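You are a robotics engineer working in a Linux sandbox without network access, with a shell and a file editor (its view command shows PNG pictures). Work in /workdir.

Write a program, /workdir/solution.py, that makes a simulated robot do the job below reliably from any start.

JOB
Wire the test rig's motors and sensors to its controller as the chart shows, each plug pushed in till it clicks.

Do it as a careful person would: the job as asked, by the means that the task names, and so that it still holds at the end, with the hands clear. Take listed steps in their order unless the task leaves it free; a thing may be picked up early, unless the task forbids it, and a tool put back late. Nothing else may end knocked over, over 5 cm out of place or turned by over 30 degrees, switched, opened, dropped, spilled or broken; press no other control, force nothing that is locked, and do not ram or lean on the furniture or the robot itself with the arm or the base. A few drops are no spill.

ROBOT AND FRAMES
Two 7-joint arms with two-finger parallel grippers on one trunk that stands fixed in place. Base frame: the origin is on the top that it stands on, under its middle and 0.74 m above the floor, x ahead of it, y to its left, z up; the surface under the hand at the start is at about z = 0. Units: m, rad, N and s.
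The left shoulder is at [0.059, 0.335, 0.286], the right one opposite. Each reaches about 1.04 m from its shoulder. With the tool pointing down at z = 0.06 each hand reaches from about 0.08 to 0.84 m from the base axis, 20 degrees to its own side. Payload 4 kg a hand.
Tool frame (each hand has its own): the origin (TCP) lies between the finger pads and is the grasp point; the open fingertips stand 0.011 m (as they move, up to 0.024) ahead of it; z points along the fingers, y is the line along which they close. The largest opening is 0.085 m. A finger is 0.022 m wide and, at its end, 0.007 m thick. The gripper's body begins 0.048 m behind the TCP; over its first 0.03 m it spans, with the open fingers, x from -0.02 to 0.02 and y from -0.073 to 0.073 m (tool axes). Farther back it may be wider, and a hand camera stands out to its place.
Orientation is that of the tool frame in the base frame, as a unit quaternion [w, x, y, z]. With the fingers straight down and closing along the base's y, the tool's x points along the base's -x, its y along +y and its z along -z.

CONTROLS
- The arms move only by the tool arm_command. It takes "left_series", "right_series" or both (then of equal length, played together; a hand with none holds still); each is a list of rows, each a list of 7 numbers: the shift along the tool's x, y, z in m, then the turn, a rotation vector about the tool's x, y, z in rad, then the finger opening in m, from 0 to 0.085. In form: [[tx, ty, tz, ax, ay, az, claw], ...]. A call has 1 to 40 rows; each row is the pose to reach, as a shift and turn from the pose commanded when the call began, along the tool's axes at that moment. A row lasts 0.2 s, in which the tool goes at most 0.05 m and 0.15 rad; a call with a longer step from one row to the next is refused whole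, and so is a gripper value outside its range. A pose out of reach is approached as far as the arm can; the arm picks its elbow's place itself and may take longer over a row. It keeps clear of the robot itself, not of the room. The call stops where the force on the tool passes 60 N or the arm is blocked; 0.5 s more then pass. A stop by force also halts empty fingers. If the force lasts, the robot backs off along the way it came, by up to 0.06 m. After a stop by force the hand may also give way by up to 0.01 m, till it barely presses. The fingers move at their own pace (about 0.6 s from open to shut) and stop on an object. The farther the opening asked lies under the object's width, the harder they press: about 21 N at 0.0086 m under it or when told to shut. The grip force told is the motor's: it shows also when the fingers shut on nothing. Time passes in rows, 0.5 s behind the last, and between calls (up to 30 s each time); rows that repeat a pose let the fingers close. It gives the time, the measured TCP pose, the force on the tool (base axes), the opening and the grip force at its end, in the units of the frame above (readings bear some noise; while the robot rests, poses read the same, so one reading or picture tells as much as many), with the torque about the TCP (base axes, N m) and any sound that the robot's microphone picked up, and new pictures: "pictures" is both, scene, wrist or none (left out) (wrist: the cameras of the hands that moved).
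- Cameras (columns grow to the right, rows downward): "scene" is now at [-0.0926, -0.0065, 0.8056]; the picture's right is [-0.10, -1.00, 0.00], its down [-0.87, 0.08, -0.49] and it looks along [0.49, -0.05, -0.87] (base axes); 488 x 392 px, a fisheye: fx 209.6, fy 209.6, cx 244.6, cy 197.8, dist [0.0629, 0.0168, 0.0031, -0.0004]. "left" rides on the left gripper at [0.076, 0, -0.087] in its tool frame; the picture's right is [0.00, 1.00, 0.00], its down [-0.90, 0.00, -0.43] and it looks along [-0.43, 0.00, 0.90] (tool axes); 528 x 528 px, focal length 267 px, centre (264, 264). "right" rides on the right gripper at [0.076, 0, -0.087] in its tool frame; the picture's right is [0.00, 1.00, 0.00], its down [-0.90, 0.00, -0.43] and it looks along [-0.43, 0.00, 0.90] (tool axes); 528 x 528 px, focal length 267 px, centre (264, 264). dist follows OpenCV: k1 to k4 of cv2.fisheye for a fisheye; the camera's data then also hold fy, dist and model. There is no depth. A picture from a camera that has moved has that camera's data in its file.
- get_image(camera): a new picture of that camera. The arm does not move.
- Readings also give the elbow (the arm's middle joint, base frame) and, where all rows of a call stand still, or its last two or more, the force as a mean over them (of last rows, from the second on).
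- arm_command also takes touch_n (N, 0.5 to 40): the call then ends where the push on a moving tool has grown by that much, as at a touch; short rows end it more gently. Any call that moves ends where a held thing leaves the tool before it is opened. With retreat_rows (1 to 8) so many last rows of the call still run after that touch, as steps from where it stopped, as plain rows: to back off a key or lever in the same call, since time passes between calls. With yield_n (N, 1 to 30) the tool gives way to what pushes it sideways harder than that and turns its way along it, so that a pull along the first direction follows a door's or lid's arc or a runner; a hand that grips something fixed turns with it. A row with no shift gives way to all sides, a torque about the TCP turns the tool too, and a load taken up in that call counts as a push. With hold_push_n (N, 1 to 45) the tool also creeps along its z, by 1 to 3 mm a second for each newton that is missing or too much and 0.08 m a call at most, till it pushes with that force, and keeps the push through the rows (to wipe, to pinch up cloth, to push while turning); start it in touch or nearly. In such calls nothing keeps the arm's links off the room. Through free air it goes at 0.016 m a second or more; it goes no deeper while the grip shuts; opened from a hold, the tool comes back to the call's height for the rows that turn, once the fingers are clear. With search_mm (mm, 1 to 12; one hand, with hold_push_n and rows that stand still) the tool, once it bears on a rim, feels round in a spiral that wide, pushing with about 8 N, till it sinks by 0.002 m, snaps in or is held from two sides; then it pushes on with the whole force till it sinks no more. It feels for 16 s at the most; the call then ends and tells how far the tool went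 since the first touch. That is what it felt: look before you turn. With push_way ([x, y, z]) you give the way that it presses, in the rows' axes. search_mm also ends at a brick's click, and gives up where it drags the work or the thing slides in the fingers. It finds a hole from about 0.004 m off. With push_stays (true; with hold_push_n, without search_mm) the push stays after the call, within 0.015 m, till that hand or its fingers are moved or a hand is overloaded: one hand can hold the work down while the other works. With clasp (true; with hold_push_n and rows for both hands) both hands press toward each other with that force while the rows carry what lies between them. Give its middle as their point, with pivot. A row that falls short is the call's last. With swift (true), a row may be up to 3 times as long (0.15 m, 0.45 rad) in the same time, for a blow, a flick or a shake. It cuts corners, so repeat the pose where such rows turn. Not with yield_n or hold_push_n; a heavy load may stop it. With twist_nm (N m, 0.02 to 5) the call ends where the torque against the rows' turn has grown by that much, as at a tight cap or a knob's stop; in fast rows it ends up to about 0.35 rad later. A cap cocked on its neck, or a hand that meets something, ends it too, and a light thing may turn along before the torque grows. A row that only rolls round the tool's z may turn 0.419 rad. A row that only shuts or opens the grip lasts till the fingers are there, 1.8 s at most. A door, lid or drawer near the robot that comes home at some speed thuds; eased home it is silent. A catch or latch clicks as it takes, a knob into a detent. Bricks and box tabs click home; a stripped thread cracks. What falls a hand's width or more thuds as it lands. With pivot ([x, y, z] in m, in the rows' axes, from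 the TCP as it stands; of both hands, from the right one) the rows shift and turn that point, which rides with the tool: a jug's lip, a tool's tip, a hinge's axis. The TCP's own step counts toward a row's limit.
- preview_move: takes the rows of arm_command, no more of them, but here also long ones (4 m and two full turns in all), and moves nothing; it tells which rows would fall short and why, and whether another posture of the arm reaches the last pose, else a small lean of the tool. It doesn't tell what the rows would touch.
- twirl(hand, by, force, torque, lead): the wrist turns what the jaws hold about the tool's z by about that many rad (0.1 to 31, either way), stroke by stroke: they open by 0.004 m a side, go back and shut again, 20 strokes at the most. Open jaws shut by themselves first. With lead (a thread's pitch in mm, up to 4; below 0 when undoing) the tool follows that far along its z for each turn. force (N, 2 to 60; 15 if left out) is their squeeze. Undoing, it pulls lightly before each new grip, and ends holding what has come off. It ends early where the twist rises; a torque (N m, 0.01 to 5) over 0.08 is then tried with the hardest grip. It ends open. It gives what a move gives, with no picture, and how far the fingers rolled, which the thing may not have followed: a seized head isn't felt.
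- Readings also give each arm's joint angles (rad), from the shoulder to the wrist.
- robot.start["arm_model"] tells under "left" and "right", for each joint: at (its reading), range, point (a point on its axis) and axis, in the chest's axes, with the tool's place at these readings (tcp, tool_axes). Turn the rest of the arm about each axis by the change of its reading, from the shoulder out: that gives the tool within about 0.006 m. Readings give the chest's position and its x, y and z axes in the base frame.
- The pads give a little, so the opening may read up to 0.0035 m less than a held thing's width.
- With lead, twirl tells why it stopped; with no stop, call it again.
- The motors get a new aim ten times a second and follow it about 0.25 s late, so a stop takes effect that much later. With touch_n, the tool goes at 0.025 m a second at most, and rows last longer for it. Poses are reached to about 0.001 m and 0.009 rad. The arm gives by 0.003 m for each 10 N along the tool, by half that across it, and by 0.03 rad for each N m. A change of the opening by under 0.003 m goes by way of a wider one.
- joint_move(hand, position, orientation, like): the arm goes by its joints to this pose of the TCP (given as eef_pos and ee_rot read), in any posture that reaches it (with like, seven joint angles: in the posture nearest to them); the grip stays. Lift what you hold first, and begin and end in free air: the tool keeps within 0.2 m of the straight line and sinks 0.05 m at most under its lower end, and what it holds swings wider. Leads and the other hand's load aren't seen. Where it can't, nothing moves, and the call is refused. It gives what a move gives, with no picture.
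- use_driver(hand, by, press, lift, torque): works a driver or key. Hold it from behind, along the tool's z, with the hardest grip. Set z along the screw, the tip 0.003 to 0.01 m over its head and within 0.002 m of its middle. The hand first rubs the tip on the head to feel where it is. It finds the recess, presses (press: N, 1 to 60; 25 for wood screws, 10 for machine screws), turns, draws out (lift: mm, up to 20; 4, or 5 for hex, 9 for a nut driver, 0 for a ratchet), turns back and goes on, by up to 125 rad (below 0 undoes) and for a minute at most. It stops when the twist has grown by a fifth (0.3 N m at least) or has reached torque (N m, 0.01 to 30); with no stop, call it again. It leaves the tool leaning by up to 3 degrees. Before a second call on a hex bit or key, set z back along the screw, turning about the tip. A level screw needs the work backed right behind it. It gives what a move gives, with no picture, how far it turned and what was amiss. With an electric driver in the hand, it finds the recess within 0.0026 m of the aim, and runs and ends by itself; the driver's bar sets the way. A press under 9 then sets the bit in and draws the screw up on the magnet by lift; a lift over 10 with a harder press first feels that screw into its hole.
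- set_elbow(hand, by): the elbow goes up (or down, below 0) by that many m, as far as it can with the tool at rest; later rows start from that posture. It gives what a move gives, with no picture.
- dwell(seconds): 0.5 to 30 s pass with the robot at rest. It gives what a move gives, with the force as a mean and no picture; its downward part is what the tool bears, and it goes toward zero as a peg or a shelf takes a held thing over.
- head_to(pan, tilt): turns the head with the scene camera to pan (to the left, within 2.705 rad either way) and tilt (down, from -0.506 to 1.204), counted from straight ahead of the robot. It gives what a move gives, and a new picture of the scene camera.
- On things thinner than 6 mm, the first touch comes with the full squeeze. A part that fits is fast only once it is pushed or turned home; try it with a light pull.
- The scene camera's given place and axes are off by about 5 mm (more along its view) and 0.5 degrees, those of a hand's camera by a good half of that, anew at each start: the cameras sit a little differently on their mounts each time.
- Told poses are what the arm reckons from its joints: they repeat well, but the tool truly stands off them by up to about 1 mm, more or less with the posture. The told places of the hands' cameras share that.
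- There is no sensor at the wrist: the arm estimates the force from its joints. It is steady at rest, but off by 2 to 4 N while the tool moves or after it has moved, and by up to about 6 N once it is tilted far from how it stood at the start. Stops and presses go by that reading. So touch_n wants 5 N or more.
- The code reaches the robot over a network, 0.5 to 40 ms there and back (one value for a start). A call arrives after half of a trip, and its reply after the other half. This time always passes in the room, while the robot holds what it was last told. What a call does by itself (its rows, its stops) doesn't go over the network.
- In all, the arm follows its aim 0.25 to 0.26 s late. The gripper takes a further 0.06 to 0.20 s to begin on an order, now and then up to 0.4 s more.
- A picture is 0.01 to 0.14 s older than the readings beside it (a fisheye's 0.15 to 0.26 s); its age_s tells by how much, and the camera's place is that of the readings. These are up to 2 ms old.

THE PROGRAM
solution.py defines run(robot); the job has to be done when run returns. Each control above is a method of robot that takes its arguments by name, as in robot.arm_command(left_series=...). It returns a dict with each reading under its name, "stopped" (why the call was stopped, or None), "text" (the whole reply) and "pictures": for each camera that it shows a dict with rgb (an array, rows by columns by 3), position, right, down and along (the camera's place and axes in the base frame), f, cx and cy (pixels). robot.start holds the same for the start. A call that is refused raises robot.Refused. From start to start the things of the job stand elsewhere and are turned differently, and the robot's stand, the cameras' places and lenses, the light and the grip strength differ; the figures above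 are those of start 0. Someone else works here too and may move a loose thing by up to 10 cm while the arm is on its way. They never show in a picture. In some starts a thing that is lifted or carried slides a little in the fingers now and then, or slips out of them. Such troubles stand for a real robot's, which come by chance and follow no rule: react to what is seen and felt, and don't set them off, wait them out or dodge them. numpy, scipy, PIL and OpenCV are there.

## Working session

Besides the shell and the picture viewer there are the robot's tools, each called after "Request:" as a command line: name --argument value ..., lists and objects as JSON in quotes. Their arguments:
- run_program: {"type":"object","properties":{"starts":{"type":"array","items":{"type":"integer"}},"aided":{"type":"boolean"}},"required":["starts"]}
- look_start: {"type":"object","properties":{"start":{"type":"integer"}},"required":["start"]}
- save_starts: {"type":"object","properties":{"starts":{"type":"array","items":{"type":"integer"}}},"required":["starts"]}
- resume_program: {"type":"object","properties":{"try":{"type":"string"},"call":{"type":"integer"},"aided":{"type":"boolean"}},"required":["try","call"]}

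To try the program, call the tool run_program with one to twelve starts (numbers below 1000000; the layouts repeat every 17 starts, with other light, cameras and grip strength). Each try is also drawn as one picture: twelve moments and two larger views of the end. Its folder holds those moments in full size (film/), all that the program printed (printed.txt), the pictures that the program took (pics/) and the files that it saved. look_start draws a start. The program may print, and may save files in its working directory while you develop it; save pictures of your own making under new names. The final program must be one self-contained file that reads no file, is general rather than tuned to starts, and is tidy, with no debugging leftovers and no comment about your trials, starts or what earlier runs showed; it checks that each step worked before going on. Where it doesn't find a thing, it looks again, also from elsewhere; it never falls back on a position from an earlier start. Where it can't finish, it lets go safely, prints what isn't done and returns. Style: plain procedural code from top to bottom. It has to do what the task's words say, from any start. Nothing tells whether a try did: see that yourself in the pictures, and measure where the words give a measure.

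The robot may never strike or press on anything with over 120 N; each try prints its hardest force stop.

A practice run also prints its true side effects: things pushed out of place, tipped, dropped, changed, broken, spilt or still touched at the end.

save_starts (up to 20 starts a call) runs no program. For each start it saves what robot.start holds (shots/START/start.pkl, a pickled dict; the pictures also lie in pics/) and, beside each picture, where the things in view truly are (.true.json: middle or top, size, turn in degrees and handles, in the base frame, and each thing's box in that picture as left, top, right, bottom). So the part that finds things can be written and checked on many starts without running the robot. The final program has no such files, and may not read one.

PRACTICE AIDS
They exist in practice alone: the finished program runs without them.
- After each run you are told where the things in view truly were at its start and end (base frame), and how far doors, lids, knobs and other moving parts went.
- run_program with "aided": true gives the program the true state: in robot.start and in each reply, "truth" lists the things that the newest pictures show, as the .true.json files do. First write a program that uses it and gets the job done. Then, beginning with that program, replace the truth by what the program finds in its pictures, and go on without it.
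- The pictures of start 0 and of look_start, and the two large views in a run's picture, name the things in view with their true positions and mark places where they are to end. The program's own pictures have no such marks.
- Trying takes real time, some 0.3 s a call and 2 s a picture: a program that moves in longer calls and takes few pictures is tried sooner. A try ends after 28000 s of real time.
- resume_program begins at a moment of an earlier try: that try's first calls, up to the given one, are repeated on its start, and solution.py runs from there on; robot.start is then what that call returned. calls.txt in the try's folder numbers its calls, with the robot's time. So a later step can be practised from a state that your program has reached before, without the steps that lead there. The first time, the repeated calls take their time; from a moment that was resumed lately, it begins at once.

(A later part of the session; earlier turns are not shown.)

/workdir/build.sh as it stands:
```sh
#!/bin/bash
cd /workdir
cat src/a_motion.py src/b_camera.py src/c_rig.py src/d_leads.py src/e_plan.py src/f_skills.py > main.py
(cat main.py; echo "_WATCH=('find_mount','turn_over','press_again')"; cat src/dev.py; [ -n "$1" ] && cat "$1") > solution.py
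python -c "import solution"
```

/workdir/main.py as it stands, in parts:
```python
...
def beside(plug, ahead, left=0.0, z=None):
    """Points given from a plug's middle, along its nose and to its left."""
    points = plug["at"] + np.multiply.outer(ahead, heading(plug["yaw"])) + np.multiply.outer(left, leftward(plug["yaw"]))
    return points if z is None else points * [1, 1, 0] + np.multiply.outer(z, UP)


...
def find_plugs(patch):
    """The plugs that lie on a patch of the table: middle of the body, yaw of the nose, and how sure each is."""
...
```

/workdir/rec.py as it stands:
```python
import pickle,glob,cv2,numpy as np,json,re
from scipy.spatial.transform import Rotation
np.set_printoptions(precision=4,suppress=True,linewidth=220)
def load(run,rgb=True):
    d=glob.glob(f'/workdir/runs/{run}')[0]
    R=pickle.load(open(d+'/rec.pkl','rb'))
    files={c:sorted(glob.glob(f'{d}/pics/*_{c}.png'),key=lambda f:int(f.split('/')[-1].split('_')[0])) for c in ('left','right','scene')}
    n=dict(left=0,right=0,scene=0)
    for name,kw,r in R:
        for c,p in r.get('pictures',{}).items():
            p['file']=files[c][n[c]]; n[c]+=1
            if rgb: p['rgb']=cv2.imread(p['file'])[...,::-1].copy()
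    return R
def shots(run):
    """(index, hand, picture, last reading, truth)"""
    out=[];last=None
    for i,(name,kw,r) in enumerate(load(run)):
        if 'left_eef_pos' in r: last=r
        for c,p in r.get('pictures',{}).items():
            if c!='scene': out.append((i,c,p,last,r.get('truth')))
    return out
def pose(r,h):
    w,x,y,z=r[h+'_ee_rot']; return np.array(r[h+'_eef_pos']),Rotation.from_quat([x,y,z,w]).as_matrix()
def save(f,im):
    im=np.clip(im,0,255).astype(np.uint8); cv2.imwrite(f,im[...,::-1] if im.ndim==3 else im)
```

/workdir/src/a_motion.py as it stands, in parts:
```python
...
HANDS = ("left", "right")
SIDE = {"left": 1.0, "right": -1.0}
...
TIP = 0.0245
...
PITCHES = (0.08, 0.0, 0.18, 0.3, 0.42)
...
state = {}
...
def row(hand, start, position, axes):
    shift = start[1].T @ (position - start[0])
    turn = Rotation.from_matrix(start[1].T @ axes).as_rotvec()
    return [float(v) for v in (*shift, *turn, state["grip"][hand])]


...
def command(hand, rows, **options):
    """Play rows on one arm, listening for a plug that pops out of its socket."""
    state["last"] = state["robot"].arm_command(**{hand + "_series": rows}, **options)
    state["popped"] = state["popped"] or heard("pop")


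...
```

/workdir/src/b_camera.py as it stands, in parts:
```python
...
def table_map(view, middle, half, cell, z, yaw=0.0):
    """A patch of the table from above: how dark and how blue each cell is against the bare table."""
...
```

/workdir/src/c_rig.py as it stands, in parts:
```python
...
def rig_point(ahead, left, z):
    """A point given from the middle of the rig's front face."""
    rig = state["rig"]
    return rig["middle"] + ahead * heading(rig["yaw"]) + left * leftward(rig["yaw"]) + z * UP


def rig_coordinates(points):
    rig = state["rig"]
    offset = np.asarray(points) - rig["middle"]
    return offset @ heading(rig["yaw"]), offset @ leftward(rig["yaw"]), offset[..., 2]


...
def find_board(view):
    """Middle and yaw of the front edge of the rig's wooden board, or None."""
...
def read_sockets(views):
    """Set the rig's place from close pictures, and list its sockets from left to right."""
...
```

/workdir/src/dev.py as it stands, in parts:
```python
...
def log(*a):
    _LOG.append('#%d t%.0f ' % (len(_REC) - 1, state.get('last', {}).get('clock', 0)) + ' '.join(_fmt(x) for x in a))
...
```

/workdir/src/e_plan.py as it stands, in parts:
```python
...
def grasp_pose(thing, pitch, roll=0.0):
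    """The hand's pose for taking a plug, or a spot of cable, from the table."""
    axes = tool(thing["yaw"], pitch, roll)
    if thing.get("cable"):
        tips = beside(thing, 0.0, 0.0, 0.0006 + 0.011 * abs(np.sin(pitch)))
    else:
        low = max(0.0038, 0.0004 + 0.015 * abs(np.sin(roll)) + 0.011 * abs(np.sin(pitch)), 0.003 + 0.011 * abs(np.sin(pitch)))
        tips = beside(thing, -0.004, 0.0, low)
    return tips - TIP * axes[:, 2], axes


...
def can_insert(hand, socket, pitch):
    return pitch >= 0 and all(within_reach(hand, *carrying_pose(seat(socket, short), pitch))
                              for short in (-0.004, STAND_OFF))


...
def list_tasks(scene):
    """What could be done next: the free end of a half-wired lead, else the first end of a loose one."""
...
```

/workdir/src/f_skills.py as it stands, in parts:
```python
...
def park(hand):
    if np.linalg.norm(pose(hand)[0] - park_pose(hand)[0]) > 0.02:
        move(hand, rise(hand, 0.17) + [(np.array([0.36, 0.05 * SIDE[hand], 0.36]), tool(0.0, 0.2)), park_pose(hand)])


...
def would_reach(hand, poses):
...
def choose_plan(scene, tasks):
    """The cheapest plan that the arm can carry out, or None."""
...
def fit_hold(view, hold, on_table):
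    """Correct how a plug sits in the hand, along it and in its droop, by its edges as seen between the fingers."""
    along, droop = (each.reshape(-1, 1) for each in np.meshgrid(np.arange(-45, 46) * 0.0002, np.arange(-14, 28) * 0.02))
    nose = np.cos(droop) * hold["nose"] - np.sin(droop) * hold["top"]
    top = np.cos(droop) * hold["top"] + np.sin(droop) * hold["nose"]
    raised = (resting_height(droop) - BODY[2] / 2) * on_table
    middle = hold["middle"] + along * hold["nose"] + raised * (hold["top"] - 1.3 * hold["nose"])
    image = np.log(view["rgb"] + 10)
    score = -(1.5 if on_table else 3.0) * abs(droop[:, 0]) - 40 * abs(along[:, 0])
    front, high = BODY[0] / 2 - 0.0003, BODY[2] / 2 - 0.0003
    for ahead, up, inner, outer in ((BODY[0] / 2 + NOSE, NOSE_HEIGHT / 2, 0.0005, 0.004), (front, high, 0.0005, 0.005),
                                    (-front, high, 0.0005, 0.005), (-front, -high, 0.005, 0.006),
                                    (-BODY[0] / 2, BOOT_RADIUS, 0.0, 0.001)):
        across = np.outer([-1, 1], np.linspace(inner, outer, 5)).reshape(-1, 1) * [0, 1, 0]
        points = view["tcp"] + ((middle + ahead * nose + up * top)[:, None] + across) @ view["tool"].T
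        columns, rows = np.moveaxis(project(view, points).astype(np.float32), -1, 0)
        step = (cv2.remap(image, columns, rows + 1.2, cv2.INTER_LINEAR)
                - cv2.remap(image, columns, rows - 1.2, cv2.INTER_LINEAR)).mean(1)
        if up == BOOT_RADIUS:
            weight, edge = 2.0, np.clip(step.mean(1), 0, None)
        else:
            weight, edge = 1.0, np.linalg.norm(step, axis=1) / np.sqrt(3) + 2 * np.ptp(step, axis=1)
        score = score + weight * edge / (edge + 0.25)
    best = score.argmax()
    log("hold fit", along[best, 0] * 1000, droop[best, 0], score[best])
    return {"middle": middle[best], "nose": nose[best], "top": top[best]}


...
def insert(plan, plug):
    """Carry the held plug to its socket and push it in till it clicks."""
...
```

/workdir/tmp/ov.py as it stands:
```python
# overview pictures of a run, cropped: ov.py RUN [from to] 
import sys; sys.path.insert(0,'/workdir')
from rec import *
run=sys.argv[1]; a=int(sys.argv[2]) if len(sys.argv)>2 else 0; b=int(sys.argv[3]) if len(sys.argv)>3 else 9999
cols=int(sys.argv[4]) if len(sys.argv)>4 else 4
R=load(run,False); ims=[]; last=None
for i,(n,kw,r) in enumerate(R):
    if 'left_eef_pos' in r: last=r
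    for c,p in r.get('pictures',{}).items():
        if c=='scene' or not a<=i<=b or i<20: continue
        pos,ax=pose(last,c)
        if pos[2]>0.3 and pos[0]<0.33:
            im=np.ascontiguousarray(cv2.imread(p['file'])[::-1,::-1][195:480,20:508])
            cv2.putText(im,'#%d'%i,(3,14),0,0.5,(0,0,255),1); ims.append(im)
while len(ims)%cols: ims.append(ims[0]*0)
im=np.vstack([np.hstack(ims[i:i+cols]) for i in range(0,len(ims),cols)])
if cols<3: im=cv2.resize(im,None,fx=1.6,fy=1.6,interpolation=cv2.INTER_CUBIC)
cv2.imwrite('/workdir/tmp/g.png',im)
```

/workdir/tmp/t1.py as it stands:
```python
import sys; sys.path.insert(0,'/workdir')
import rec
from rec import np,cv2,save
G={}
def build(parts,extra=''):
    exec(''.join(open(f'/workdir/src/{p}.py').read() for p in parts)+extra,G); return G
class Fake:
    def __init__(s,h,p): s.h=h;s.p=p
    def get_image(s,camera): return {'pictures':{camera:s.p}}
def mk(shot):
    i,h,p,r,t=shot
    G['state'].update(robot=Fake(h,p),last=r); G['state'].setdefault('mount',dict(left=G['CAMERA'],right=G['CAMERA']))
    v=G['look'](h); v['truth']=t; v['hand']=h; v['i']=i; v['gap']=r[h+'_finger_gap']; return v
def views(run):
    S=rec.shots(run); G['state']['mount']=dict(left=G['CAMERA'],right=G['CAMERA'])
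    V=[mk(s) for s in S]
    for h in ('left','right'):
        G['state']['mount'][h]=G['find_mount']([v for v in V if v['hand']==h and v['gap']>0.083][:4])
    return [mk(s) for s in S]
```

```bash
cd /workdir && python - <<'E'
s=open('src/e_plan.py').read()
old=s[s.index("        low = max(0.0038, 0.0004"):s.index("    return tips - TIP * axes[:, 2], axes")]
s=s.replace(old,"""        tips = beside(thing, -0.004, 0.0, max(0.0038, 0.0004 + 0.015 * abs(np.sin(roll))) + 0.011 * abs(np.sin(pitch)))
""")
open('src/e_plan.py','w').write(s)
E
./build.sh && cat tmp/t3.py | head -30
```

```text
import sys,time; sys.path.insert(0,'/workdir/tmp')
from t1 import *
build(['a_motion','b_camera','c_rig','d_leads']); globals().update({k:v for k,v in G.items() if k[0]!='_'})
def errs(P,truth):
    T=[t for t in truth if t['name']=='lead plug']; E=[]
    for p in P:
        t=min(T,key=lambda t:np.linalg.norm(p['at']-t['centre'])); d=p['at']-t['centre']; y=np.radians(t['yaw']+90)
        E.append([1000*d@heading(y),1000*d@leftward(y),np.degrees(wrap(p['yaw']-y)),p['sure']])
    return np.array(E)
if __name__=='__main__':
  H=[];out=[]
  for s in (0,1,3,5,7,10,15):
    V=views(f'006_start{s}'); R=[v for v in V if v['hand']=='right']
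    state['rig']=find_board(R[1]); so=read_sockets(R[3:6])
    for v in [R[7]]+[v for v in V if v['hand']=='left'][1:2]:
        t0=time.time()
        m=table_map(v,rig_point(-0.13,0,0),(0.21,0.48),0.0015,0.0065); P=find_plugs(m); E=errs(P,v['truth']); t1=time.time()
        layer=cable_layer(m,P); W=[trace(m,layer,p,P) for p in P]; C=np.array([[w[0] for w in ww] for ww in W]); C=(C+C.T)/2
        M=sorted(matchings(list(range(len(P)))),key=lambda mm:sum(C[a,b] for a,b in mm))
        print(s,v['hand'],len(P),'err',E[:,:3].mean(0).round(1),abs(E[:,:3]).max(0).round(1),'sure',E[:,3].min().round(2),'t %.1f %.1f'%(t1-t0,time.time()-t1),np.array([C[a,b] for a,b in M[0]]).round(1),'margin %.1f'%(sum(C[a,b] for a,b in M[1])-sum(C[a,b] for a,b in M[0])),[len(W[a][b][1]) for a,b in M[0] if W[a][b][1] is not None])
    for v in V:
        if v['gap']<0.03:
            yaw=np.arctan2(v['tool'][1,1],v['tool'][0,1])-np.pi/2
            m=table_map(v,v['tcp']-0.03*heading(yaw),(0.11,0.12),0.0008,0.0065,yaw); P=find_plugs(m)
            p=min(P,key=lambda p:np.linalg.norm(p['at'][:2]-v['tcp'][:2])); H.append(errs([p],v['truth'])[0])
  H=np.array(H); print('hover',len(H),H.mean(0),H.std(0),abs(H).max(0),H[:,3].min())
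```

```bash
cd /workdir && cat > tmp/t10.py <<'E'
import sys,time; sys.path.insert(0,'/workdir/tmp')
from t1 import *
build(['a_motion','b_camera','c_rig','d_leads','e_plan','f_skills'],"\ndef log(*a): pass\ndef park(h): pass\ndef would_reach(h,p): return True\n"); globals().update({k:v for k,v in G.items() if k[0]!='_'})
for s in (0,1,3,5,7,10,15):
    V=views(f'006_start{s}'); R=[v for v in V if v['hand']=='right']
    state['rig']=b=find_board(R[1]); so=[dict(x,filled=False) for x in read_sockets(R[3:6])]
    state.update(sockets=so,pairs=[(so[d],so[p]) for d,p in ((1,2),(0,3),(9,4),(7,5),(8,6))],failures=[],lay_before=[],doubts=0,stuck=0,shoulder={h:np.array([0.06,0.333*SIDE[h],0.286]) for h in HANDS})
    t0=time.time()
    m=table_map(R[7],rig_point(-0.14,0,0),(0.23,0.52),0.0015,0.0065); sc=dict(patch=m,plugs=find_plugs(m))
    T=list_tasks(sc); t1=time.time(); p=choose_plan(sc,T)
    print(s,'board',np.round(rig_coordinates(b['middle']),4),'t %.1f %.1f'%(t1-t0,time.time()-t1),p['action'],p['hand'],np.round(rig_coordinates(p['held']['at']),3),p['held'].get('cable'),p['pitch'],p['roll'],round(p['socket']['left'],3),round(p['cost'],2),p.get('spot'))
    print('   insertable',[[ (h[0],[pp for pp in PITCHES if can_insert(h,x,pp)]) for h in HANDS] for x in (so[0],so[-1])])
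E
python tmp/t10.py
```

```text
Traceback (most recent call last):
  File "/workdir/tmp/t10.py", line 7, in <module>
    state.update(sockets=so,pairs=[(so[d],so[p]) for d,p in ((1,2),(0,3),(9,4),(7,5),(8,6))],failures=[],lay_before=[],doubts=0,stuck=0,shoulder={h:np.array([0.06,0.333*SIDE[h],0.286]) for h in HANDS})
                                    ~~^^^
IndexError: list index out of range
```

```bash
cd /workdir && sed -i 's/read_sockets(R\[3:6\])\]/read_sockets([v for v in V if 0.11<v["tcp"][2]<0.16 and v["gap"]>0.08])]\n    if len(so)<10: so=[dict(left=l,filled=False) for l in (.265,.185,.066,.033,0,-.033,-.066,-.135,-.2,-.265)]; print("few")/' tmp/t10.py && python tmp/t10.py
```

```text
few
0 board [0.0016 0.     0.    ] t 4.3 1.1 insert left [-0.043 -0.23   0.006] None 0.0 0.33 -0.2 0.8 None
   insertable [[('l', [0.0]), ('r', [0.08, 0.0, 0.18, 0.3, 0.42])], [('l', [0.08, 0.0, 0.18, 0.3]), ('r', [])]]
1 board [ 0.0004 -0.      0.    ] t 3.7 0.8 insert right [-0.045  0.209  0.006] None 0.0 -0.33 0.185 0.61 None
   insertable [[('l', [0.08, 0.0]), ('r', [0.08, 0.0, 0.18, 0.3, 0.42])], [('l', [0.08, 0.0, 0.18, 0.3, 0.42]), ('r', [0.08, 0.0])]]
3 board [ 0.0002 -0.      0.    ] t 3.5 0.9 insert left [-0.058 -0.223  0.006] None 0.08 0.1 -0.202 0.27 None
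   insertable [[('l', [0.0]), ('r', [0.08, 0.0, 0.18, 0.3, 0.42])], [('l', [0.08, 0.0, 0.18, 0.3, 0.42]), ('r', [0.08, 0.0])]]
5 board [ 0.0025 -0.      0.    ] t 4.0 0.8 insert left [-0.057 -0.189  0.006] None 0.08 0.1 -0.2 0.59 None
   insertable [[('l', [0.08, 0.0]), ('r', [0.08, 0.18, 0.3, 0.42])], [('l', [0.08, 0.0, 0.18, 0.3, 0.42]), ('r', [0.08, 0.0, 0.18])]]
few
7 board [ 0.0016 -0.      0.    ] t 4.8 0.9 insert left [-0.041 -0.27   0.006] None 0.0 0.33 -0.2 0.36 None
   insertable [[('l', [0.08, 0.0]), ('r', [0.08, 0.0, 0.18, 0.3, 0.42])], [('l', [0.3]), ('r', [])]]
few
10 board [ 0.0007 -0.      0.    ] t 4.1 0.8 insert left [-0.079 -0.303  0.006] None 0.18 0.0 -0.2 0.45 None
   insertable [[('l', [0.08, 0.0]), ('r', [0.08, 0.0, 0.18, 0.3, 0.42])], [('l', []), ('r', [0.0])]]
15 board [0.0008 0.     0.    ] t 4.6 0.8 insert left [-0.038 -0.25   0.006] None 0.0 0.33 -0.205 0.7 None
   insertable [[('l', [0.08, 0.0]), ('r', [0.42])], [('l', [0.08, 0.0, 0.18, 0.3, 0.42]), ('r', [0.08, 0.0, 0.18])]]
```

Request:
run_program --starts '[0,1,2,4,7,9,10,11]' --aided true

```text
start 0: the program ran to its end; ended at 609 s after 354 calls; force stops 0; side effects: none; picture: runs/010_start0/film.png
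truly, at the start (base frame, m): black lead middle [0.16, -0.123, 0.003]; lead plug middle [0.088, 0.084, 0.007], turned 16.0 degrees; lead plug middle [0.186, -0.334, 0.007], turned 171.0 degrees; black lead middle [0.15, 0.028, 0.004]; lead plug middle [0.184, 0.243, 0.007], turned 2.0 degrees; lead plug middle [0.102, -0.185, 0.007], turned 178.0 degrees; black lead middle [0.217, 0.031, 0.003]; lead plug middle [0.22, 0.253, 0.007], turned -1.0 degrees; lead plug middle [0.216, -0.19, 0.007], turned -180.0 degrees; black lead middle [0.242, -0.035, 0.003]; lead plug middle [0.244, 0.187, 0.007], turned -1.0 degrees; black lead middle [0.286, -0.038, 0.003]; lead plug middle [0.281, 0.184, 0.007], turned 1.0 degrees; lead plug middle [0.291, -0.259, 0.007], turned -179.0 degrees; wiring chart middle [0.582, -0.005, 0.133], turned -88.0 degrees; test rig middle [0.401, -0.029, 0.043], turned -92.0 degrees
truly, at the end (base frame, m): black lead middle [0.207, -0.051, 0.012]; lead plug middle [0.275, 0.116, 0.007], turned -45.0 degrees; black lead middle [0.152, 0.036, 0.004]; lead plug middle [0.185, 0.251, 0.007], turned -20.0 degrees; lead plug middle [0.117, -0.177, 0.007], turned 149.0 degrees; black lead middle [0.173, 0.045, 0.003]; lead plug middle [0.217, 0.256, 0.007], turned -32.0 degrees; black lead middle [0.234, -0.115, 0.017]; black lead middle [0.239, 0.059, 0.017]; lead plug middle [0.336, 0.158, 0.036], turned -91.0 degrees; lead plug middle [0.333, 0.038, 0.036], turned -92.0 degrees
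[0, 1, 1, 0, 0, 0, 1, 1, 1, 0]

start 1: the program ran to its end; ended at 618 s after 366 calls; force stops 0; side effects: none; picture: runs/010_start1/film.png
truly, at the start (base frame, m): black lead middle [0.208, -0.042, 0.003]; lead plug middle [0.206, 0.177, 0.007], turned -5.0 degrees; lead plug middle [0.244, -0.259, 0.007], turned -170.0 degrees; black lead middle [0.23, 0.054, 0.004]; lead plug middle [0.244, 0.274, 0.007], turned 0.0 degrees; lead plug middle [0.186, -0.162, 0.007], turned 161.0 degrees; black lead middle [0.274, -0.02, 0.003]; lead plug middle [0.274, 0.202, 0.007], turned 0.0 degrees; lead plug middle [0.274, -0.241, 0.007], turned -180.0 degrees; black lead middle [0.31, 0.02, 0.003]; lead plug middle [0.31, 0.242, 0.007], turned 0.0 degrees; lead plug middle [0.31, -0.201, 0.007], turned -180.0 degrees; black lead middle [0.351, 0.017, 0.003]; lead plug middle [0.347, 0.238, 0.007], turned 1.0 degrees; lead plug middle [0.354, -0.205, 0.007], turned -179.0 degrees; test rig middle [0.448, 0.024, 0.043], turned -91.0 degrees
truly, at the end (base frame, m): black lead middle [0.182, -0.046, 0.003]; lead plug middle [0.141, 0.17, 0.007], turned 7.0 degrees; lead plug middle [0.244, -0.259, 0.007], turned -164.0 degrees; black lead middle [0.211, -0.03, 0.01]; lead plug middle [0.164, 0.162, 0.007], turned -4.0 degrees; lead plug middle [0.374, -0.11, 0.036], turned -92.0 degrees; black lead middle [0.235, -0.028, 0.003]; lead plug middle [0.27, 0.185, 0.007], turned -21.0 degrees; lead plug middle [0.273, -0.24, 0.007], turned -164.0 degrees; black lead middle [0.273, -0.073, 0.015]; lead plug middle [0.376, -0.04, 0.036], turned -92.0 degrees; lead plug middle [0.372, -0.175, 0.036], turned -91.0 degrees; black lead middle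 [0.296, 0.098, 0.021]; lead plug middle [0.381, 0.21, 0.036], turned -89.0 degrees; lead plug middle [0.379, 0.092, 0.036], turned -91.0 degrees
[0, 1, 1, 0, 0, 0, 1, 1, 1, 0]

start 2: the program ran to its end; ended at 580 s after 340 calls; force stops 1, the hardest at 60 N; side effects: none; picture: runs/010_start2/film.png
truly, at the start (base frame, m): black lead middle [0.252, -0.086, 0.004]; lead plug middle [0.182, 0.122, 0.007], turned 15.0 degrees; lead plug middle [0.304, -0.298, 0.007], turned -165.0 degrees; black lead middle [0.215, 0.078, 0.003]; lead plug middle [0.208, 0.299, 0.007], turned 4.0 degrees; lead plug middle [0.201, -0.142, 0.007], turned 175.0 degrees; black lead middle [0.28, -0.03, 0.004]; lead plug middle [0.267, 0.187, 0.007], turned 14.0 degrees; lead plug middle [0.235, -0.244, 0.007], turned 161.0 degrees; black lead middle [0.304, 0.005, 0.003]; lead plug middle [0.309, 0.227, 0.007], turned -1.0 degrees; lead plug middle [0.298, -0.216, 0.007], turned 179.0 degrees; black lead middle [0.388, 0.148, 0.003]; lead plug middle [0.428, 0.366, 0.007], turned -11.0 degrees; lead plug middle [0.349, -0.07, 0.007], turned 170.0 degrees; test rig middle [0.448, 0.001, 0.045], turned -89.0 degrees
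truly, at the end (base frame, m): black lead middle [0.252, -0.086, 0.004]; lead plug middle [0.182, 0.123, 0.007], turned 15.0 degrees; lead plug middle [0.305, -0.299, 0.007], turned -171.0 degrees; black lead middle [0.211, 0.078, 0.003]; lead plug middle [0.208, 0.298, 0.007], turned 4.0 degrees; lead plug middle [0.176, -0.139, 0.007], turned 162.0 degrees; black lead middle [0.235, -0.043, 0.014]; lead plug middle [0.28, 0.139, 0.007], turned -35.0 degrees; lead plug middle [0.361, -0.137, 0.037], turned -83.0 degrees; black lead middle [0.251, -0.129, 0.018]; lead plug middle [0.353, -0.069, 0.037], turned -83.0 degrees; lead plug middle [0.369, -0.202, 0.037], turned -83.0 degrees; black lead middle [0.35, 0.152, 0.003]; lead plug middle [0.317, 0.368, 0.008], turned 16.0 degrees; lead plug middle [0.35, -0.069, 0.007], turned 173.0 degrees
[0, 0, 0, 0, 0, 0, 1, 1, 1, 0]

start 4: the program ran to its end; ended at 369 s after 185 calls; force stops 0; side effects: none; picture: runs/010_start4/film.png
truly, at the start (base frame, m): black lead middle [0.136, 0.151, 0.003]; lead plug middle [0.145, -0.07, 0.007], turned -178.0 degrees; black lead middle [0.191, 0.169, 0.003]; lead plug middle [0.192, -0.052, 0.007], turned -180.0 degrees; black lead middle [0.231, 0.056, 0.003]; lead plug middle [0.21, 0.277, 0.007], turned 6.0 degrees; lead plug middle [0.256, -0.164, 0.007], turned -171.0 degrees; black lead middle [0.248, 0.147, 0.003]; lead plug middle [0.237, 0.369, 0.007], turned 2.0 degrees; lead plug middle [0.269, -0.073, 0.007], turned -170.0 degrees; black lead middle [0.304, 0.088, 0.003]; lead plug middle [0.304, 0.31, 0.007], turned 0.0 degrees; lead plug middle [0.303, -0.133, 0.007], turned 180.0 degrees; wiring chart middle [0.582, 0.056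, 0.133], turned -92.0 degrees; test rig middle [0.393, 0.102, 0.043], turned -90.0 degrees; cleaning caddy middle [0.33, 0.585, 0.023], turned -90.0 degrees
truly, at the end (base frame, m): black lead middle [0.136, 0.151, 0.003]; lead plug middle [0.127, 0.372, 0.007], turned 2.0 degrees; lead plug middle [0.145, -0.07, 0.007], turned -178.0 degrees; black lead middle [0.227, 0.096, 0.006]; lead plug middle [0.188, 0.31, 0.007], turned 7.0 degrees; lead plug middle [0.197, -0.108, 0.007], turned 138.0 degrees; black lead middle [0.22, 0.027, 0.003]; lead plug middle [0.229, 0.246, 0.007], turned -13.0 degrees; lead plug middle [0.261, -0.188, 0.007], turned -162.0 degrees; black lead middle [0.245, -0.014, 0.01]; lead plug middle [0.239, 0.187, 0.007], turned 15.0 degrees; lead plug middle [0.323, -0.099, 0.036], turned -89.0 degrees; black lead middle [0.304, 0.088, 0.003]; lead plug middle [0.304, 0.31, 0.007], turned 0.0 degrees; lead plug middle [0.303, -0.133, 0.007], turned -179.0 degrees
[0, 0, 0, 0, 0, 0, 0, 0, 1, 0]

start 7: the program ran to its end; ended at 646 s after 363 calls; force stops 0; side effects: none; picture: runs/010_start7/film.png
truly, at the start (base frame, m): black lead middle [0.122, -0.147, 0.003]; lead plug middle [0.079, 0.068, 0.007], turned 6.0 degrees; black lead middle [0.162, -0.004, 0.004]; lead plug middle [0.216, 0.21, 0.007], turned -14.0 degrees; black lead middle [0.219, -0.183, 0.004]; lead plug middle [0.235, 0.037, 0.007], turned -2.0 degrees; lead plug middle [0.214, -0.403, 0.007], turned 178.0 degrees; black lead middle [0.219, -0.097, 0.003]; lead plug middle [0.21, 0.123, 0.007], turned 2.0 degrees; lead plug middle [0.24, -0.317, 0.007], turned -177.0 degrees; black lead middle [0.291, -0.147, 0.003]; lead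 plug middle [0.294, 0.074, 0.007], turned -1.0 degrees; lead plug middle [0.289, -0.369, 0.007], turned 179.0 degrees; test rig middle [0.391, -0.095, 0.043], turned -90.0 degrees; wiring chart middle [0.582, -0.175, 0.133], turned -90.0 degrees
truly, at the end (base frame, m): black lead middle [0.115, -0.149, 0.003]; lead plug middle [0.079, 0.068, 0.007], turned 6.0 degrees; black lead middle [0.157, -0.003, 0.004]; lead plug middle [0.216, 0.21, 0.007], turned -14.0 degrees; black lead middle [0.188, -0.16, 0.011]; lead plug middle [0.26, -0.017, 0.007], turned -55.0 degrees; black lead middle [0.218, 0.001, 0.016]; lead plug middle [0.32, 0.09, 0.036], turned -90.0 degrees; lead plug middle [0.32, -0.029, 0.036], turned -90.0 degrees; black lead middle [0.242, -0.172, 0.019]
[0, 1, 1, 0, 0, 0, 1, 1, 1, 0]

start 9: the program ran to its end; ended at 794 s after 469 calls; force stops 0; side effects: none; picture: runs/010_start9/film.png
truly, at the start (base frame, m): black lead middle [0.178, -0.079, 0.003]; lead plug middle [0.181, 0.143, 0.007], turned -1.0 degrees; lead plug middle [0.175, -0.3, 0.007], turned 179.0 degrees; black lead middle [0.245, 0.08, 0.003]; lead plug middle [0.246, 0.301, 0.007], turned 0.0 degrees; lead plug middle [0.243, -0.142, 0.007], turned 180.0 degrees; black lead middle [0.358, -0.077, 0.003]; lead plug middle [0.362, 0.145, 0.007], turned -1.0 degrees; lead plug middle [0.354, -0.298, 0.007], turned 179.0 degrees; black lead middle [0.293, -0.069, 0.003]; lead plug middle [0.293, 0.152, 0.007], turned 0.0 degrees; lead plug middle [0.292, -0.291, 0.007], turned 180.0 degrees; black lead middle [0.318, 0.073, 0.003]; lead plug middle [0.31, 0.294, 0.007], turned 2.0 degrees; lead plug middle [0.326, -0.149, 0.007], turned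 -178.0 degrees; test rig middle [0.459, 0.004, 0.043], turned -89.0 degrees
truly, at the end (base frame, m): black lead middle [0.178, -0.079, 0.003]; lead plug middle [0.181, 0.143, 0.007], turned -2.0 degrees; lead plug middle [0.175, -0.3, 0.007], turned 179.0 degrees; black lead middle [0.211, 0.064, 0.003]; lead plug middle [0.232, -0.148, 0.007], turned -151.0 degrees; black lead middle [0.271, 0.118, 0.018]; lead plug middle [0.387, 0.068, 0.036], turned -89.0 degrees; black lead middle [0.242, -0.068, 0.015]; lead plug middle [0.312, 0.034, 0.007], turned -77.0 degrees; lead plug middle [0.391, -0.133, 0.036], turned -89.0 degrees; black lead middle [0.283, -0.124, 0.033]; lead plug middle [0.393, -0.198, 0.036], turned -89.0 degrees
[0, 1, 1, 0, 0, 0, 1, 1, 1, 0]

start 10: the program ran to its end; ended at 575 s after 315 calls; force stops 0; side effects: none; picture: runs/010_start10/film.png
truly, at the start (base frame, m): black lead middle [0.127, -0.02, 0.003]; lead plug middle [0.137, 0.201, 0.007], turned -3.0 degrees; lead plug middle [0.117, -0.242, 0.007], turned 177.0 degrees; black lead middle [0.231, 0.022, 0.003]; lead plug middle [0.266, 0.24, 0.007], turned -8.0 degrees; lead plug middle [0.194, -0.194, 0.007], turned 177.0 degrees; black lead middle [0.297, -0.183, 0.004]; lead plug middle [0.329, 0.035, 0.007], turned -7.0 degrees; lead plug middle [0.277, -0.402, 0.007], turned -178.0 degrees; black lead middle [0.229, -0.096, 0.003]; lead plug middle [0.268, 0.122, 0.007], turned -10.0 degrees; lead plug middle [0.186, -0.313, 0.007], turned 167.0 degrees; black lead middle [0.296, -0.077, 0.003]; lead plug middle [0.296, 0.143, 0.007], turned -8.0 degrees; lead plug middle [0.298, -0.298, 0.007], turned 173.0 degrees; wiring chart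 middle [0.59, -0.074, 0.133], turned -91.0 degrees
truly, at the end (base frame, m): black lead middle [0.127, -0.02, 0.003]; lead plug middle [0.137, 0.201, 0.007], turned -3.0 degrees; lead plug middle [0.117, -0.242, 0.007], turned 177.0 degrees; black lead middle [0.225, 0.022, 0.003]; lead plug middle [0.267, 0.24, 0.007], turned -8.0 degrees; lead plug middle [0.173, -0.193, 0.007], turned 170.0 degrees; black lead middle [0.233, -0.212, 0.02]; lead plug middle [0.344, -0.162, 0.036], turned -90.0 degrees; lead plug middle [0.347, -0.296, 0.036], turned -89.0 degrees; black lead middle [0.216, -0.096, 0.003]; lead plug middle [0.267, 0.12, 0.007], turned -12.0 degrees; lead plug middle [0.185, -0.315, 0.007], turned 179.0 degrees; black lead middle [0.215, -0.166, 0.013]; lead plug middle [0.269, -0.029, 0.007], turned -66.0 degrees; lead plug middle [0.345, -0.232, 0.036], turned -87.0 degrees
[0, 0, 0, 0, 0, 0, 1, 1, 1, 0]

start 11: the program ran to its end; ended at 575 s after 338 calls; force stops 0; side effects: none; picture: runs/010_start11/film.png
truly, at the start (base frame, m): black lead middle [0.185, -0.141, 0.003]; lead plug middle [0.196, 0.08, 0.007], turned -3.0 degrees; black lead middle [0.245, 0.024, 0.003]; lead plug middle [0.261, 0.245, 0.007], turned -4.0 degrees; lead plug middle [0.228, -0.197, 0.007], turned 176.0 degrees; black lead middle [0.286, -0.113, 0.003]; lead plug middle [0.276, 0.108, 0.007], turned 3.0 degrees; lead plug middle [0.296, -0.335, 0.007], turned -175.0 degrees; black lead middle [0.303, -0.041, 0.003]; lead plug middle [0.302, 0.18, 0.007], turned 0.0 degrees; lead plug middle [0.304, -0.263, 0.007], turned -179.0 degrees; black lead middle [0.354, -0.034, 0.003]; lead plug middle [0.36, 0.187, 0.007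], turned -2.0 degrees; lead plug middle [0.347, -0.256, 0.007], turned 178.0 degrees; wiring chart middle [0.638, -0.058, 0.133], turned -90.0 degrees; test rig middle [0.454, -0.064, 0.043], turned -88.0 degrees
truly, at the end (base frame, m): black lead middle [0.18, -0.141, 0.003]; lead plug middle [0.196, 0.08, 0.007], turned -3.0 degrees; lead plug middle [0.174, -0.362, 0.007], turned 177.0 degrees; black lead middle [0.224, 0.028, 0.003]; lead plug middle [0.261, 0.245, 0.007], turned -7.0 degrees; black lead middle [0.263, -0.112, 0.015]; lead plug middle [0.324, 0.058, 0.007], turned -40.0 degrees; black lead middle [0.28, 0.021, 0.016]; lead plug middle [0.377, 0.119, 0.036], turned -88.0 degrees; lead plug middle [0.381, -0.001, 0.036], turned -87.0 degrees; black lead middle [0.298, -0.153, 0.023]
[0, 1, 1, 0, 0, 0, 1, 1, 1, 0]
```

```bash
cd /workdir && cat > tmp/lg.py <<'E'
import sys,re; sys.path.insert(0,'/workdir')
from rec import *
run=sys.argv[1]; a=int(sys.argv[2]) if len(sys.argv)>2 else 0; b=int(sys.argv[3]) if len(sys.argv)>3 else 9999
R=load(run,False); L=[]
last=None
for i,(n,kw,r) in enumerate(R):
    for t in r.get('truth') or []:
        if t['name']=='test rig':
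            c=(t['centre'][0],t['centre'][1],t['yaw'])
            if last is None or abs(c[0]-last[0])+abs(c[1]-last[1])>0.0025: L.append((i,'RIG%s'%(c,))); last=c
for l in open(glob.glob(f'/workdir/runs/{run}')[0]+'/log.txt'):
    l=l.rstrip(); m=re.match(r'#(\d+) (t\d+ )?',l)
    if not m: L.append((9998,l)); continue
    i=int(m.group(1)); l=l[m.end():]
    if re.search('find_|REFUSED joint|^board|heard: snap$',l): continue
    m=re.match(r'survey (\d+) of (\d+)',l)
    if m and m.group(1)==m.group(2): continue
    l=re.sub(r'close look {.*sure:([0-9.]{3}).*} ([0-9.]{3}).*',r'cl \1/\2',l)
    l=re.sub(r'close look {.*cable.*} ([0-9.]{3}).*',r'cl \1',l)
    l=re.sub(r'arm_command stopped=stopped in row \d+ \(\w+ hand\): the force on the tool changed[^|]*\|( heard: \w+)?.*',r'TOUCH\1',l)
    l=re.sub(r'arm_command stopped=stopped in row \d+ \(\w+ hand\): it sank[^|]*\|.*touch: (\[.*?\])( \| heard: \w+)?.*',r'SANK\1\2',l)
    for x,y in (('{at:',''),('arm_command ',''),('stopped=None | ',''),(' None',''),('stopped=stopped in ',''),('tool went since the first touch','went'),('hold fit','fit'),(' 0.0065]',']'),('True','T'),('False','F')): l=l.replace(x,y)
    l=re.sub(r'\| stopped in row.*','',l); l=re.sub(r' sure:[0-9.]*}','',l); l=re.sub(r'  +',' ',l)
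    l=re.sub(r'-?\d+\.\d+',lambda m:('%.1f' if abs(float(m.group()))>=2 else '%.2f' if abs(float(m.group()))>=0.45 else '%.3f' if abs(float(m.group()))>=0.02 else '%.4f')%float(m.group()),l)
    l=re.sub(r'(\.\d*?)0+\b',r'\1',l).replace('0.','.') if 0 else re.sub(r'(\.\d*?)0+\b',r'\1',l)
    if l.startswith('totals'): l=l[:l.index(']')+1]
    L.append((i,l[:170]))
out=''
for i,l in sorted(L,key=lambda x:x[0]):
    if a<=i<=b: out+=('\n#%d '%i+l) if l.startswith(('PLAN','NO PLAN','real','Trace','  ')) else ' | '+l
print(out)
E
python tmp/lg.py 010_start1; python tmp/lg.py 010_start4
```

```text
 | RIG(0.448, 0.024, -91.0)
#29 PLAN insert right [0.349 0.236] yaw:1.6 p 0. r -0.33 socket 0.185 cost 0.61 T | cl 0.9/0. | gap 0.0163 tips 0.0063 | fit 0. -0.06 2.8 | no reach with this hold
#45 PLAN insert right [0.347 0.236] yaw:1.62 p 0.08 r -0.22 socket 0.185 cost 1.01 T | cl 0.9/0. | gap 0.016 tips 0.0052 | fit -0.4 0.02 3.4 | gap 0.016 | mouth [ 0. -0.5] | fit 0. 0.02 3.7 | TOUCH | entry F 12.3 [-2.2 -1.4 1.7] | SANK[0.0053, -0.0004, 0.0009] | search 6.8 | press 0.006 6.8 4.9 F | SANK[0.0006, -0.0006, 0.0003] | search 4.1 | press 0.009 4.1 0.91 T | END T | totals [21.8 21.7 21.7 11.5 21.7 21.8 21.8 21.7 1.87]
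#71 PLAN insert left [ 0.349 -0.153 ] yaw:-1.3 p 0.3 r 0.33 socket 0.067 cost 0.46 T | cl 0.9/0. | gap 0.0163 tips 0.0095 | fit -1.6 0.04 2.8 | no reach with this hold | totals [21.9 21.9 21.9 21.8 12. 21.9 21.9 21.8 2.1]
#84 PLAN insert left [ 0.35 -0.151 ] yaw:-1.27 p 0.3 r 0.33 socket 0.067 cost 0.91 T | cl 0.9/0. | gap 0.0163 tips 0.0088 | fit -1.4 0.04 2.9 | no reach with this hold | totals [21.9 21.8 21.8 21.9 21.8 21.9 12.2 21.8 2.2]
#97 PLAN shift left [ 0.35 -0.15 ] yaw:-1.25 p 0.18 r 0.33 socket 0.067 cost 1.14 T [ 0.29 -0.15 ] yaw:-1.65} | cl 0.9/0. | gap 0.016 tips 0.0082 | totals [21.9 21.9 21.8 21.9 14.9 21.9 21.9 21.8 1.87]
#111 PLAN insert left [ 0.292 -0.146 ] yaw:-1.6 p 0.08 r 0. socket 0.067 cost 0.4 T | cl 0.9/0.4 | gap 0.0152 tips 0.005 | fit 0.4 0. 3.5 | gap 0.0148 | mouth [-0.65 1.49] | fit 0.2 0. 3.8 | entry T 7.1 [-1.5 0. 1.1] | press 0.006 7.1 -0.139 T | END T
#133 PLAN insert left [ 0.313 -0.198 ] yaw:-1.53 p 0.08 r 0. socket -0.2 cost 1.35 T | cl 1./0. | gap 0.0152 tips 0.0047 | fit 0.6 0.02 3.6 | gap 0.0148 | mouth [0.68 1.01] | fit 0.6 0. 3.9 | entry T 9. [-3.2 0.4 1.8] | press 0.006 9. -0.55 T | END T | totals [12.3 21.5 21.4 21.5 21.6 1.6 4.8]
#153 PLAN shift right [0.298 0.159 0.002 ] yaw:1.38 cable:T} p 0. r 0. socket -0.066 cost 0.85 T [0.306 0.157] yaw:1.32} | cl 0. | gap 0.0029 tips 0.0011 | totals [21.6 1.66 4.4 21.5 21.5 21.5 21.6]
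#167 PLAN insert right [0.31 0.158] yaw:1.21 p 0.08 r 0. socket -0.066 cost 0. T | cl 1./0. | gap 0.0148 tips 0.0047 | fit 0. 0.02 3.9 | gap 0.0152 | mouth [-0. -2.] | fit 0.2 0. 3.6 | entry T 8.6 [-6.2 0.2 2.8] | press 0.006 8.6 0.096 T | END T
#190 PLAN insert left [ 0.188 -0.159 ] yaw:-1.86 p 0.08 r 0. socket -0.135 cost 2.8 T | cl 1./0. | gap 0.0148 tips 0.0059 | fit 0.2 0. 3.1 | gap 0.0152 | mouth [0. 1.] | fit 0.4 0. 3.8 | entry T 8.8 [-4.2 1. 3.1] | press 0.006 8.8 -0.023 T | END T | totals [21.3 1.54 21.4 21.4 21.3]
#212 PLAN insert right [0.24 0.252] yaw:1.43 p 0.08 r 0. socket -0.033 cost 0. T | cl 1./0. | gap 0.0152 tips 0.0051 | fit 0. 0.02 3.8 | no reach with this hold | totals [ 1.34 21.2 21.3 21.3 21.2]
#225 PLAN insert right [0.243 0.252 ] yaw:1.43 p 0.08 r 0. socket -0.033 cost 0.45 T | cl 1./0. | gap 0.0152 tips 0.0049 | fit 0.2 0.04 3.8 | no reach with this hold | totals [21.3 21.2 1.25 21.3 21.2 ]
#238 PLAN shift right [0.243 0.252 ] yaw:1.43 p 0.08 r 0. socket -0.033 cost 0.55 T [0.303 0.252 ] yaw:1.2} | cl 1./0. | gap 0.0152 tips 0.0042 | totals [21.4 21.2 21.4 1.4 21.2]
#254 PLAN insert right [0.304 0.251] yaw:1.27 p 0.08 r 0. socket -0.033 cost 0. T | cl 0.6/0. | gap 0.0148 tips 0.005 | fit 0.2 0.16 3.5 | no reach with this hold | survey 6 of 5 | totals [21.4 21.4 21.3 21.3 1.42]
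#267 PLAN insert right [0.304 0.252] yaw:1.27 p 0.08 r 0. socket -0.033 cost 0.45 T | cl 0.7/0. | gap 0.0152 tips 0.0051 | fit 0.4 0.16 3.7 | no reach with this hold | survey 6 of 5 | totals [21.4 21.4 21.3 21.3 1.48]
#280 PLAN shift right [0.304 0.252] yaw:1.25 p 0.08 r 0. socket -0.033 cost 0.61 T [0.229 0.237] yaw:1.8} | cl 0.6/0. | gap 0.0152 tips 0.0045 | totals [20.2 13.9 1.42 21.3 21.3]
#294 PLAN insert right [0.232 0.233] yaw:1.62 p 0.08 r 0. socket -0.033 cost 0. T | cl 0.9/0. | gap 0.0152 tips 0.0045 | fit -0.4 0.02 4. | no reach with this hold | totals [20.6 14.1 1.5 21.3 21.3]
#307 PLAN insert right [0.232 0.233] yaw:1.63 p 0.08 r 0. socket -0.033 cost 0.45 T | cl 1./0. | gap 0.0152 tips 0.0047 | fit -0.2 0.02 4. | no reach with this hold | totals [14. 20.3 1.49 21.3 21.4]
#320 PLAN shift right [0.232 0.233] yaw:1.6 p 0.08 r 0. socket -0.033 cost 0.48 T [0.232 0.188] yaw:1.61} | cl 1./0. | gap 0.0152 tips 0.0049 | totals [ 4.5 1.39 4.9 21.3 21.3]
#334 PLAN shift right [0.215 0.135 0.002 ] yaw:1.25 cable:T} p 0. r 0. socket -0.033 cost 0.97 T [0.158 0.158] yaw:1.81} | cl 0.1 | gap 0.0029 tips 0.0005 | totals [ 5.4 21.2 1.29 21.3 1.94]
#348 PLAN shift right [0.159 0.063 0.002 ] yaw:1.55 cable:T} p 0. r 0. socket -0.033 cost 0.99 F [0.18 0.115] yaw:1.89} | cl 1.5 | gap 0.0061 tips 0.0006 | totals [ 5. 1.75 1.25 21.4 21.2]
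#360 PLAN shift right [0.166 0.16] yaw:1.54 p 0.08 r 0. socket -0.033 cost 1.67 F [0.21 0.16] yaw:1.32} | cl 0.9/1.3 | TOUCH
#366 real time 854.9 cpu 93.7
 | RIG(0.393, 0.102, -90.0)
#27 PLAN insert left [ 0.303 -0.133 ] yaw:-1.56 p 0. r 0.42 socket -0.196 cost 0.56 T | cl 0.9/0. | gap 0.0163 tips 0.0074 | fit -1.6 0. 3. | no reach with this hold
#41 PLAN insert left [ 0.27 -0.069 ] yaw:-1.36 p 0.08 r 0. socket -0.196 cost 1.42 T | cl 1./0. | gap 0.0152 tips 0.0045 | fit 0.4 0. 3.5 | gap 0.0152 | mouth [-0.68 0.5 ] | fit 0.4 0.02 3.6 | entry T 8.4 [-4.7 1.5 3.3] | press 0.006 8.4 0.004 T | END T | totals [22. 22. 22.1 2.1 22. 21.9 10.3 22. 5.3]
#62 PLAN insert right [0.234 0.278] yaw:1.4 p 0.08 r 0. socket -0.063 cost 1.05 T | cl 1./1. | totals [21.8 21.9 21.8 21.8 2. 5.2 21.8 10.8 21.8]
#68 PLAN insert right [0.238 0.276] yaw:1.4 p 0.08 r 0. socket -0.063 cost 1.51 T | cl 1./1. | totals [21.8 21.8 21.7 1.99 10.8 5.1 21.7 21.8 21.7]
#74 PLAN shift right [0.227 0.182 0.002 ] yaw:1.58 cable:T} p 0. r 0. socket -0.063 cost 1.06 T [0.253 0.126] yaw:1.67} | cl 1.2 | totals [21.8 21.8 5.1 1.99 21.8 21.9 10.8 21.8 21.8]
#80 PLAN shift right [0.238 0.276] yaw:1.4 p 0.08 r 0. socket -0.063 cost 1.62 T [0.253 0.231] yaw:1.39} | cl 1./1. | totals [21.7 21.7 21.8 5.1 21.8 2.1 10.5 21.7 21.8]
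#86 PLAN shift right [0.227 0.19 0.002 ] yaw:1.4 cable:T} p 0. r 0. socket -0.063 cost 1.86 T [0.268 0.246] yaw:1.31} | cl 0.2 | gap 0.003 tips 0.0008 | totals [21.7 21.7 21.7 21.7 18.8 19.9 21.7 1.94 2.]
#100 PLAN shift right [0.243 0.155 0.002 ] yaw:1.05 cable:T} p 0. r 0. socket -0.063 cost 1.63 F [0.247 0.064] yaw:1.41} | cl 0.8 | gap 0.0046 tips 0.0018 | totals [21.8 21.8 21.8 18.8 19.9 21.8 21.8 2.1 1.96]
#112 PLAN shift right [0.25 0.175 0.002 ] yaw:1.14 cable:T} p 0. r 0. socket -0.063 cost 1.82 F [0.231 0.243] yaw:1.4} | cl 0.1 | gap 0.0034 tips 0.0015 | totals [21.7 21.7 21.7 21.7 19.8 21.7 18.7 1.83 1.65]
#126 PLAN shift right [0.185 0.079 0.002 ] yaw:1.43 cable:T} p 0. r 0. socket -0.063 cost 1.45 F [0.254 0.178] yaw:1.57} | cl 0. | gap 0.0061 tips 0.0001 | totals [21.8 21.8 21.8 21.8 18.8 19.9 21.8 1.94 1.76]
#139 PLAN insert right [0.253 0.237] yaw:1.07 p 0.08 r 0. socket -0.063 cost 1.15 T | cl 0.7/1.1 | TOUCH | totals [21.8 21.8 21.7 17.2 21.8 18.8 21.8 1.84 1.8]
#148 PLAN shift right [0.179 0.028 0.002 ] yaw:1.58 cable:T} p 0. r 0. socket -0.063 cost 1.42 T [0.254 0.178] yaw:1.57} | cl 2. | gap 0.0042 tips 0.0023 | totals [21.8 4.4 17.8 11.9 18.8 21.8 21.8 18.8 18.8]
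#162 PLAN insert right [0.242 0.184] yaw:1.81 p 0.08 r 0. socket -0.063 cost 0.179 T | cl 1./0.2 | gap 0.0152 tips 0.0041 | fit -0.8 0.02 4.4 | no reach with this hold | totals [ 3.5 21.9 17.3 12. 18.9 21.9 21.8 18.8 18.8]
#175 PLAN insert right [0.243 0.183] yaw:1.8 p 0.08 r 0. socket -0.063 cost 0.56 T | cl 0.9/0.1 | gap 0.0152 tips 0.0054 | fit -0.8 0.02 4.4 | no reach with this hold
#185 real time 464.5 cpu 79.1
```

```bash
cd /workdir && python tmp/ov.py 010_start4 0 9999 3
```

```text
(no output)
```

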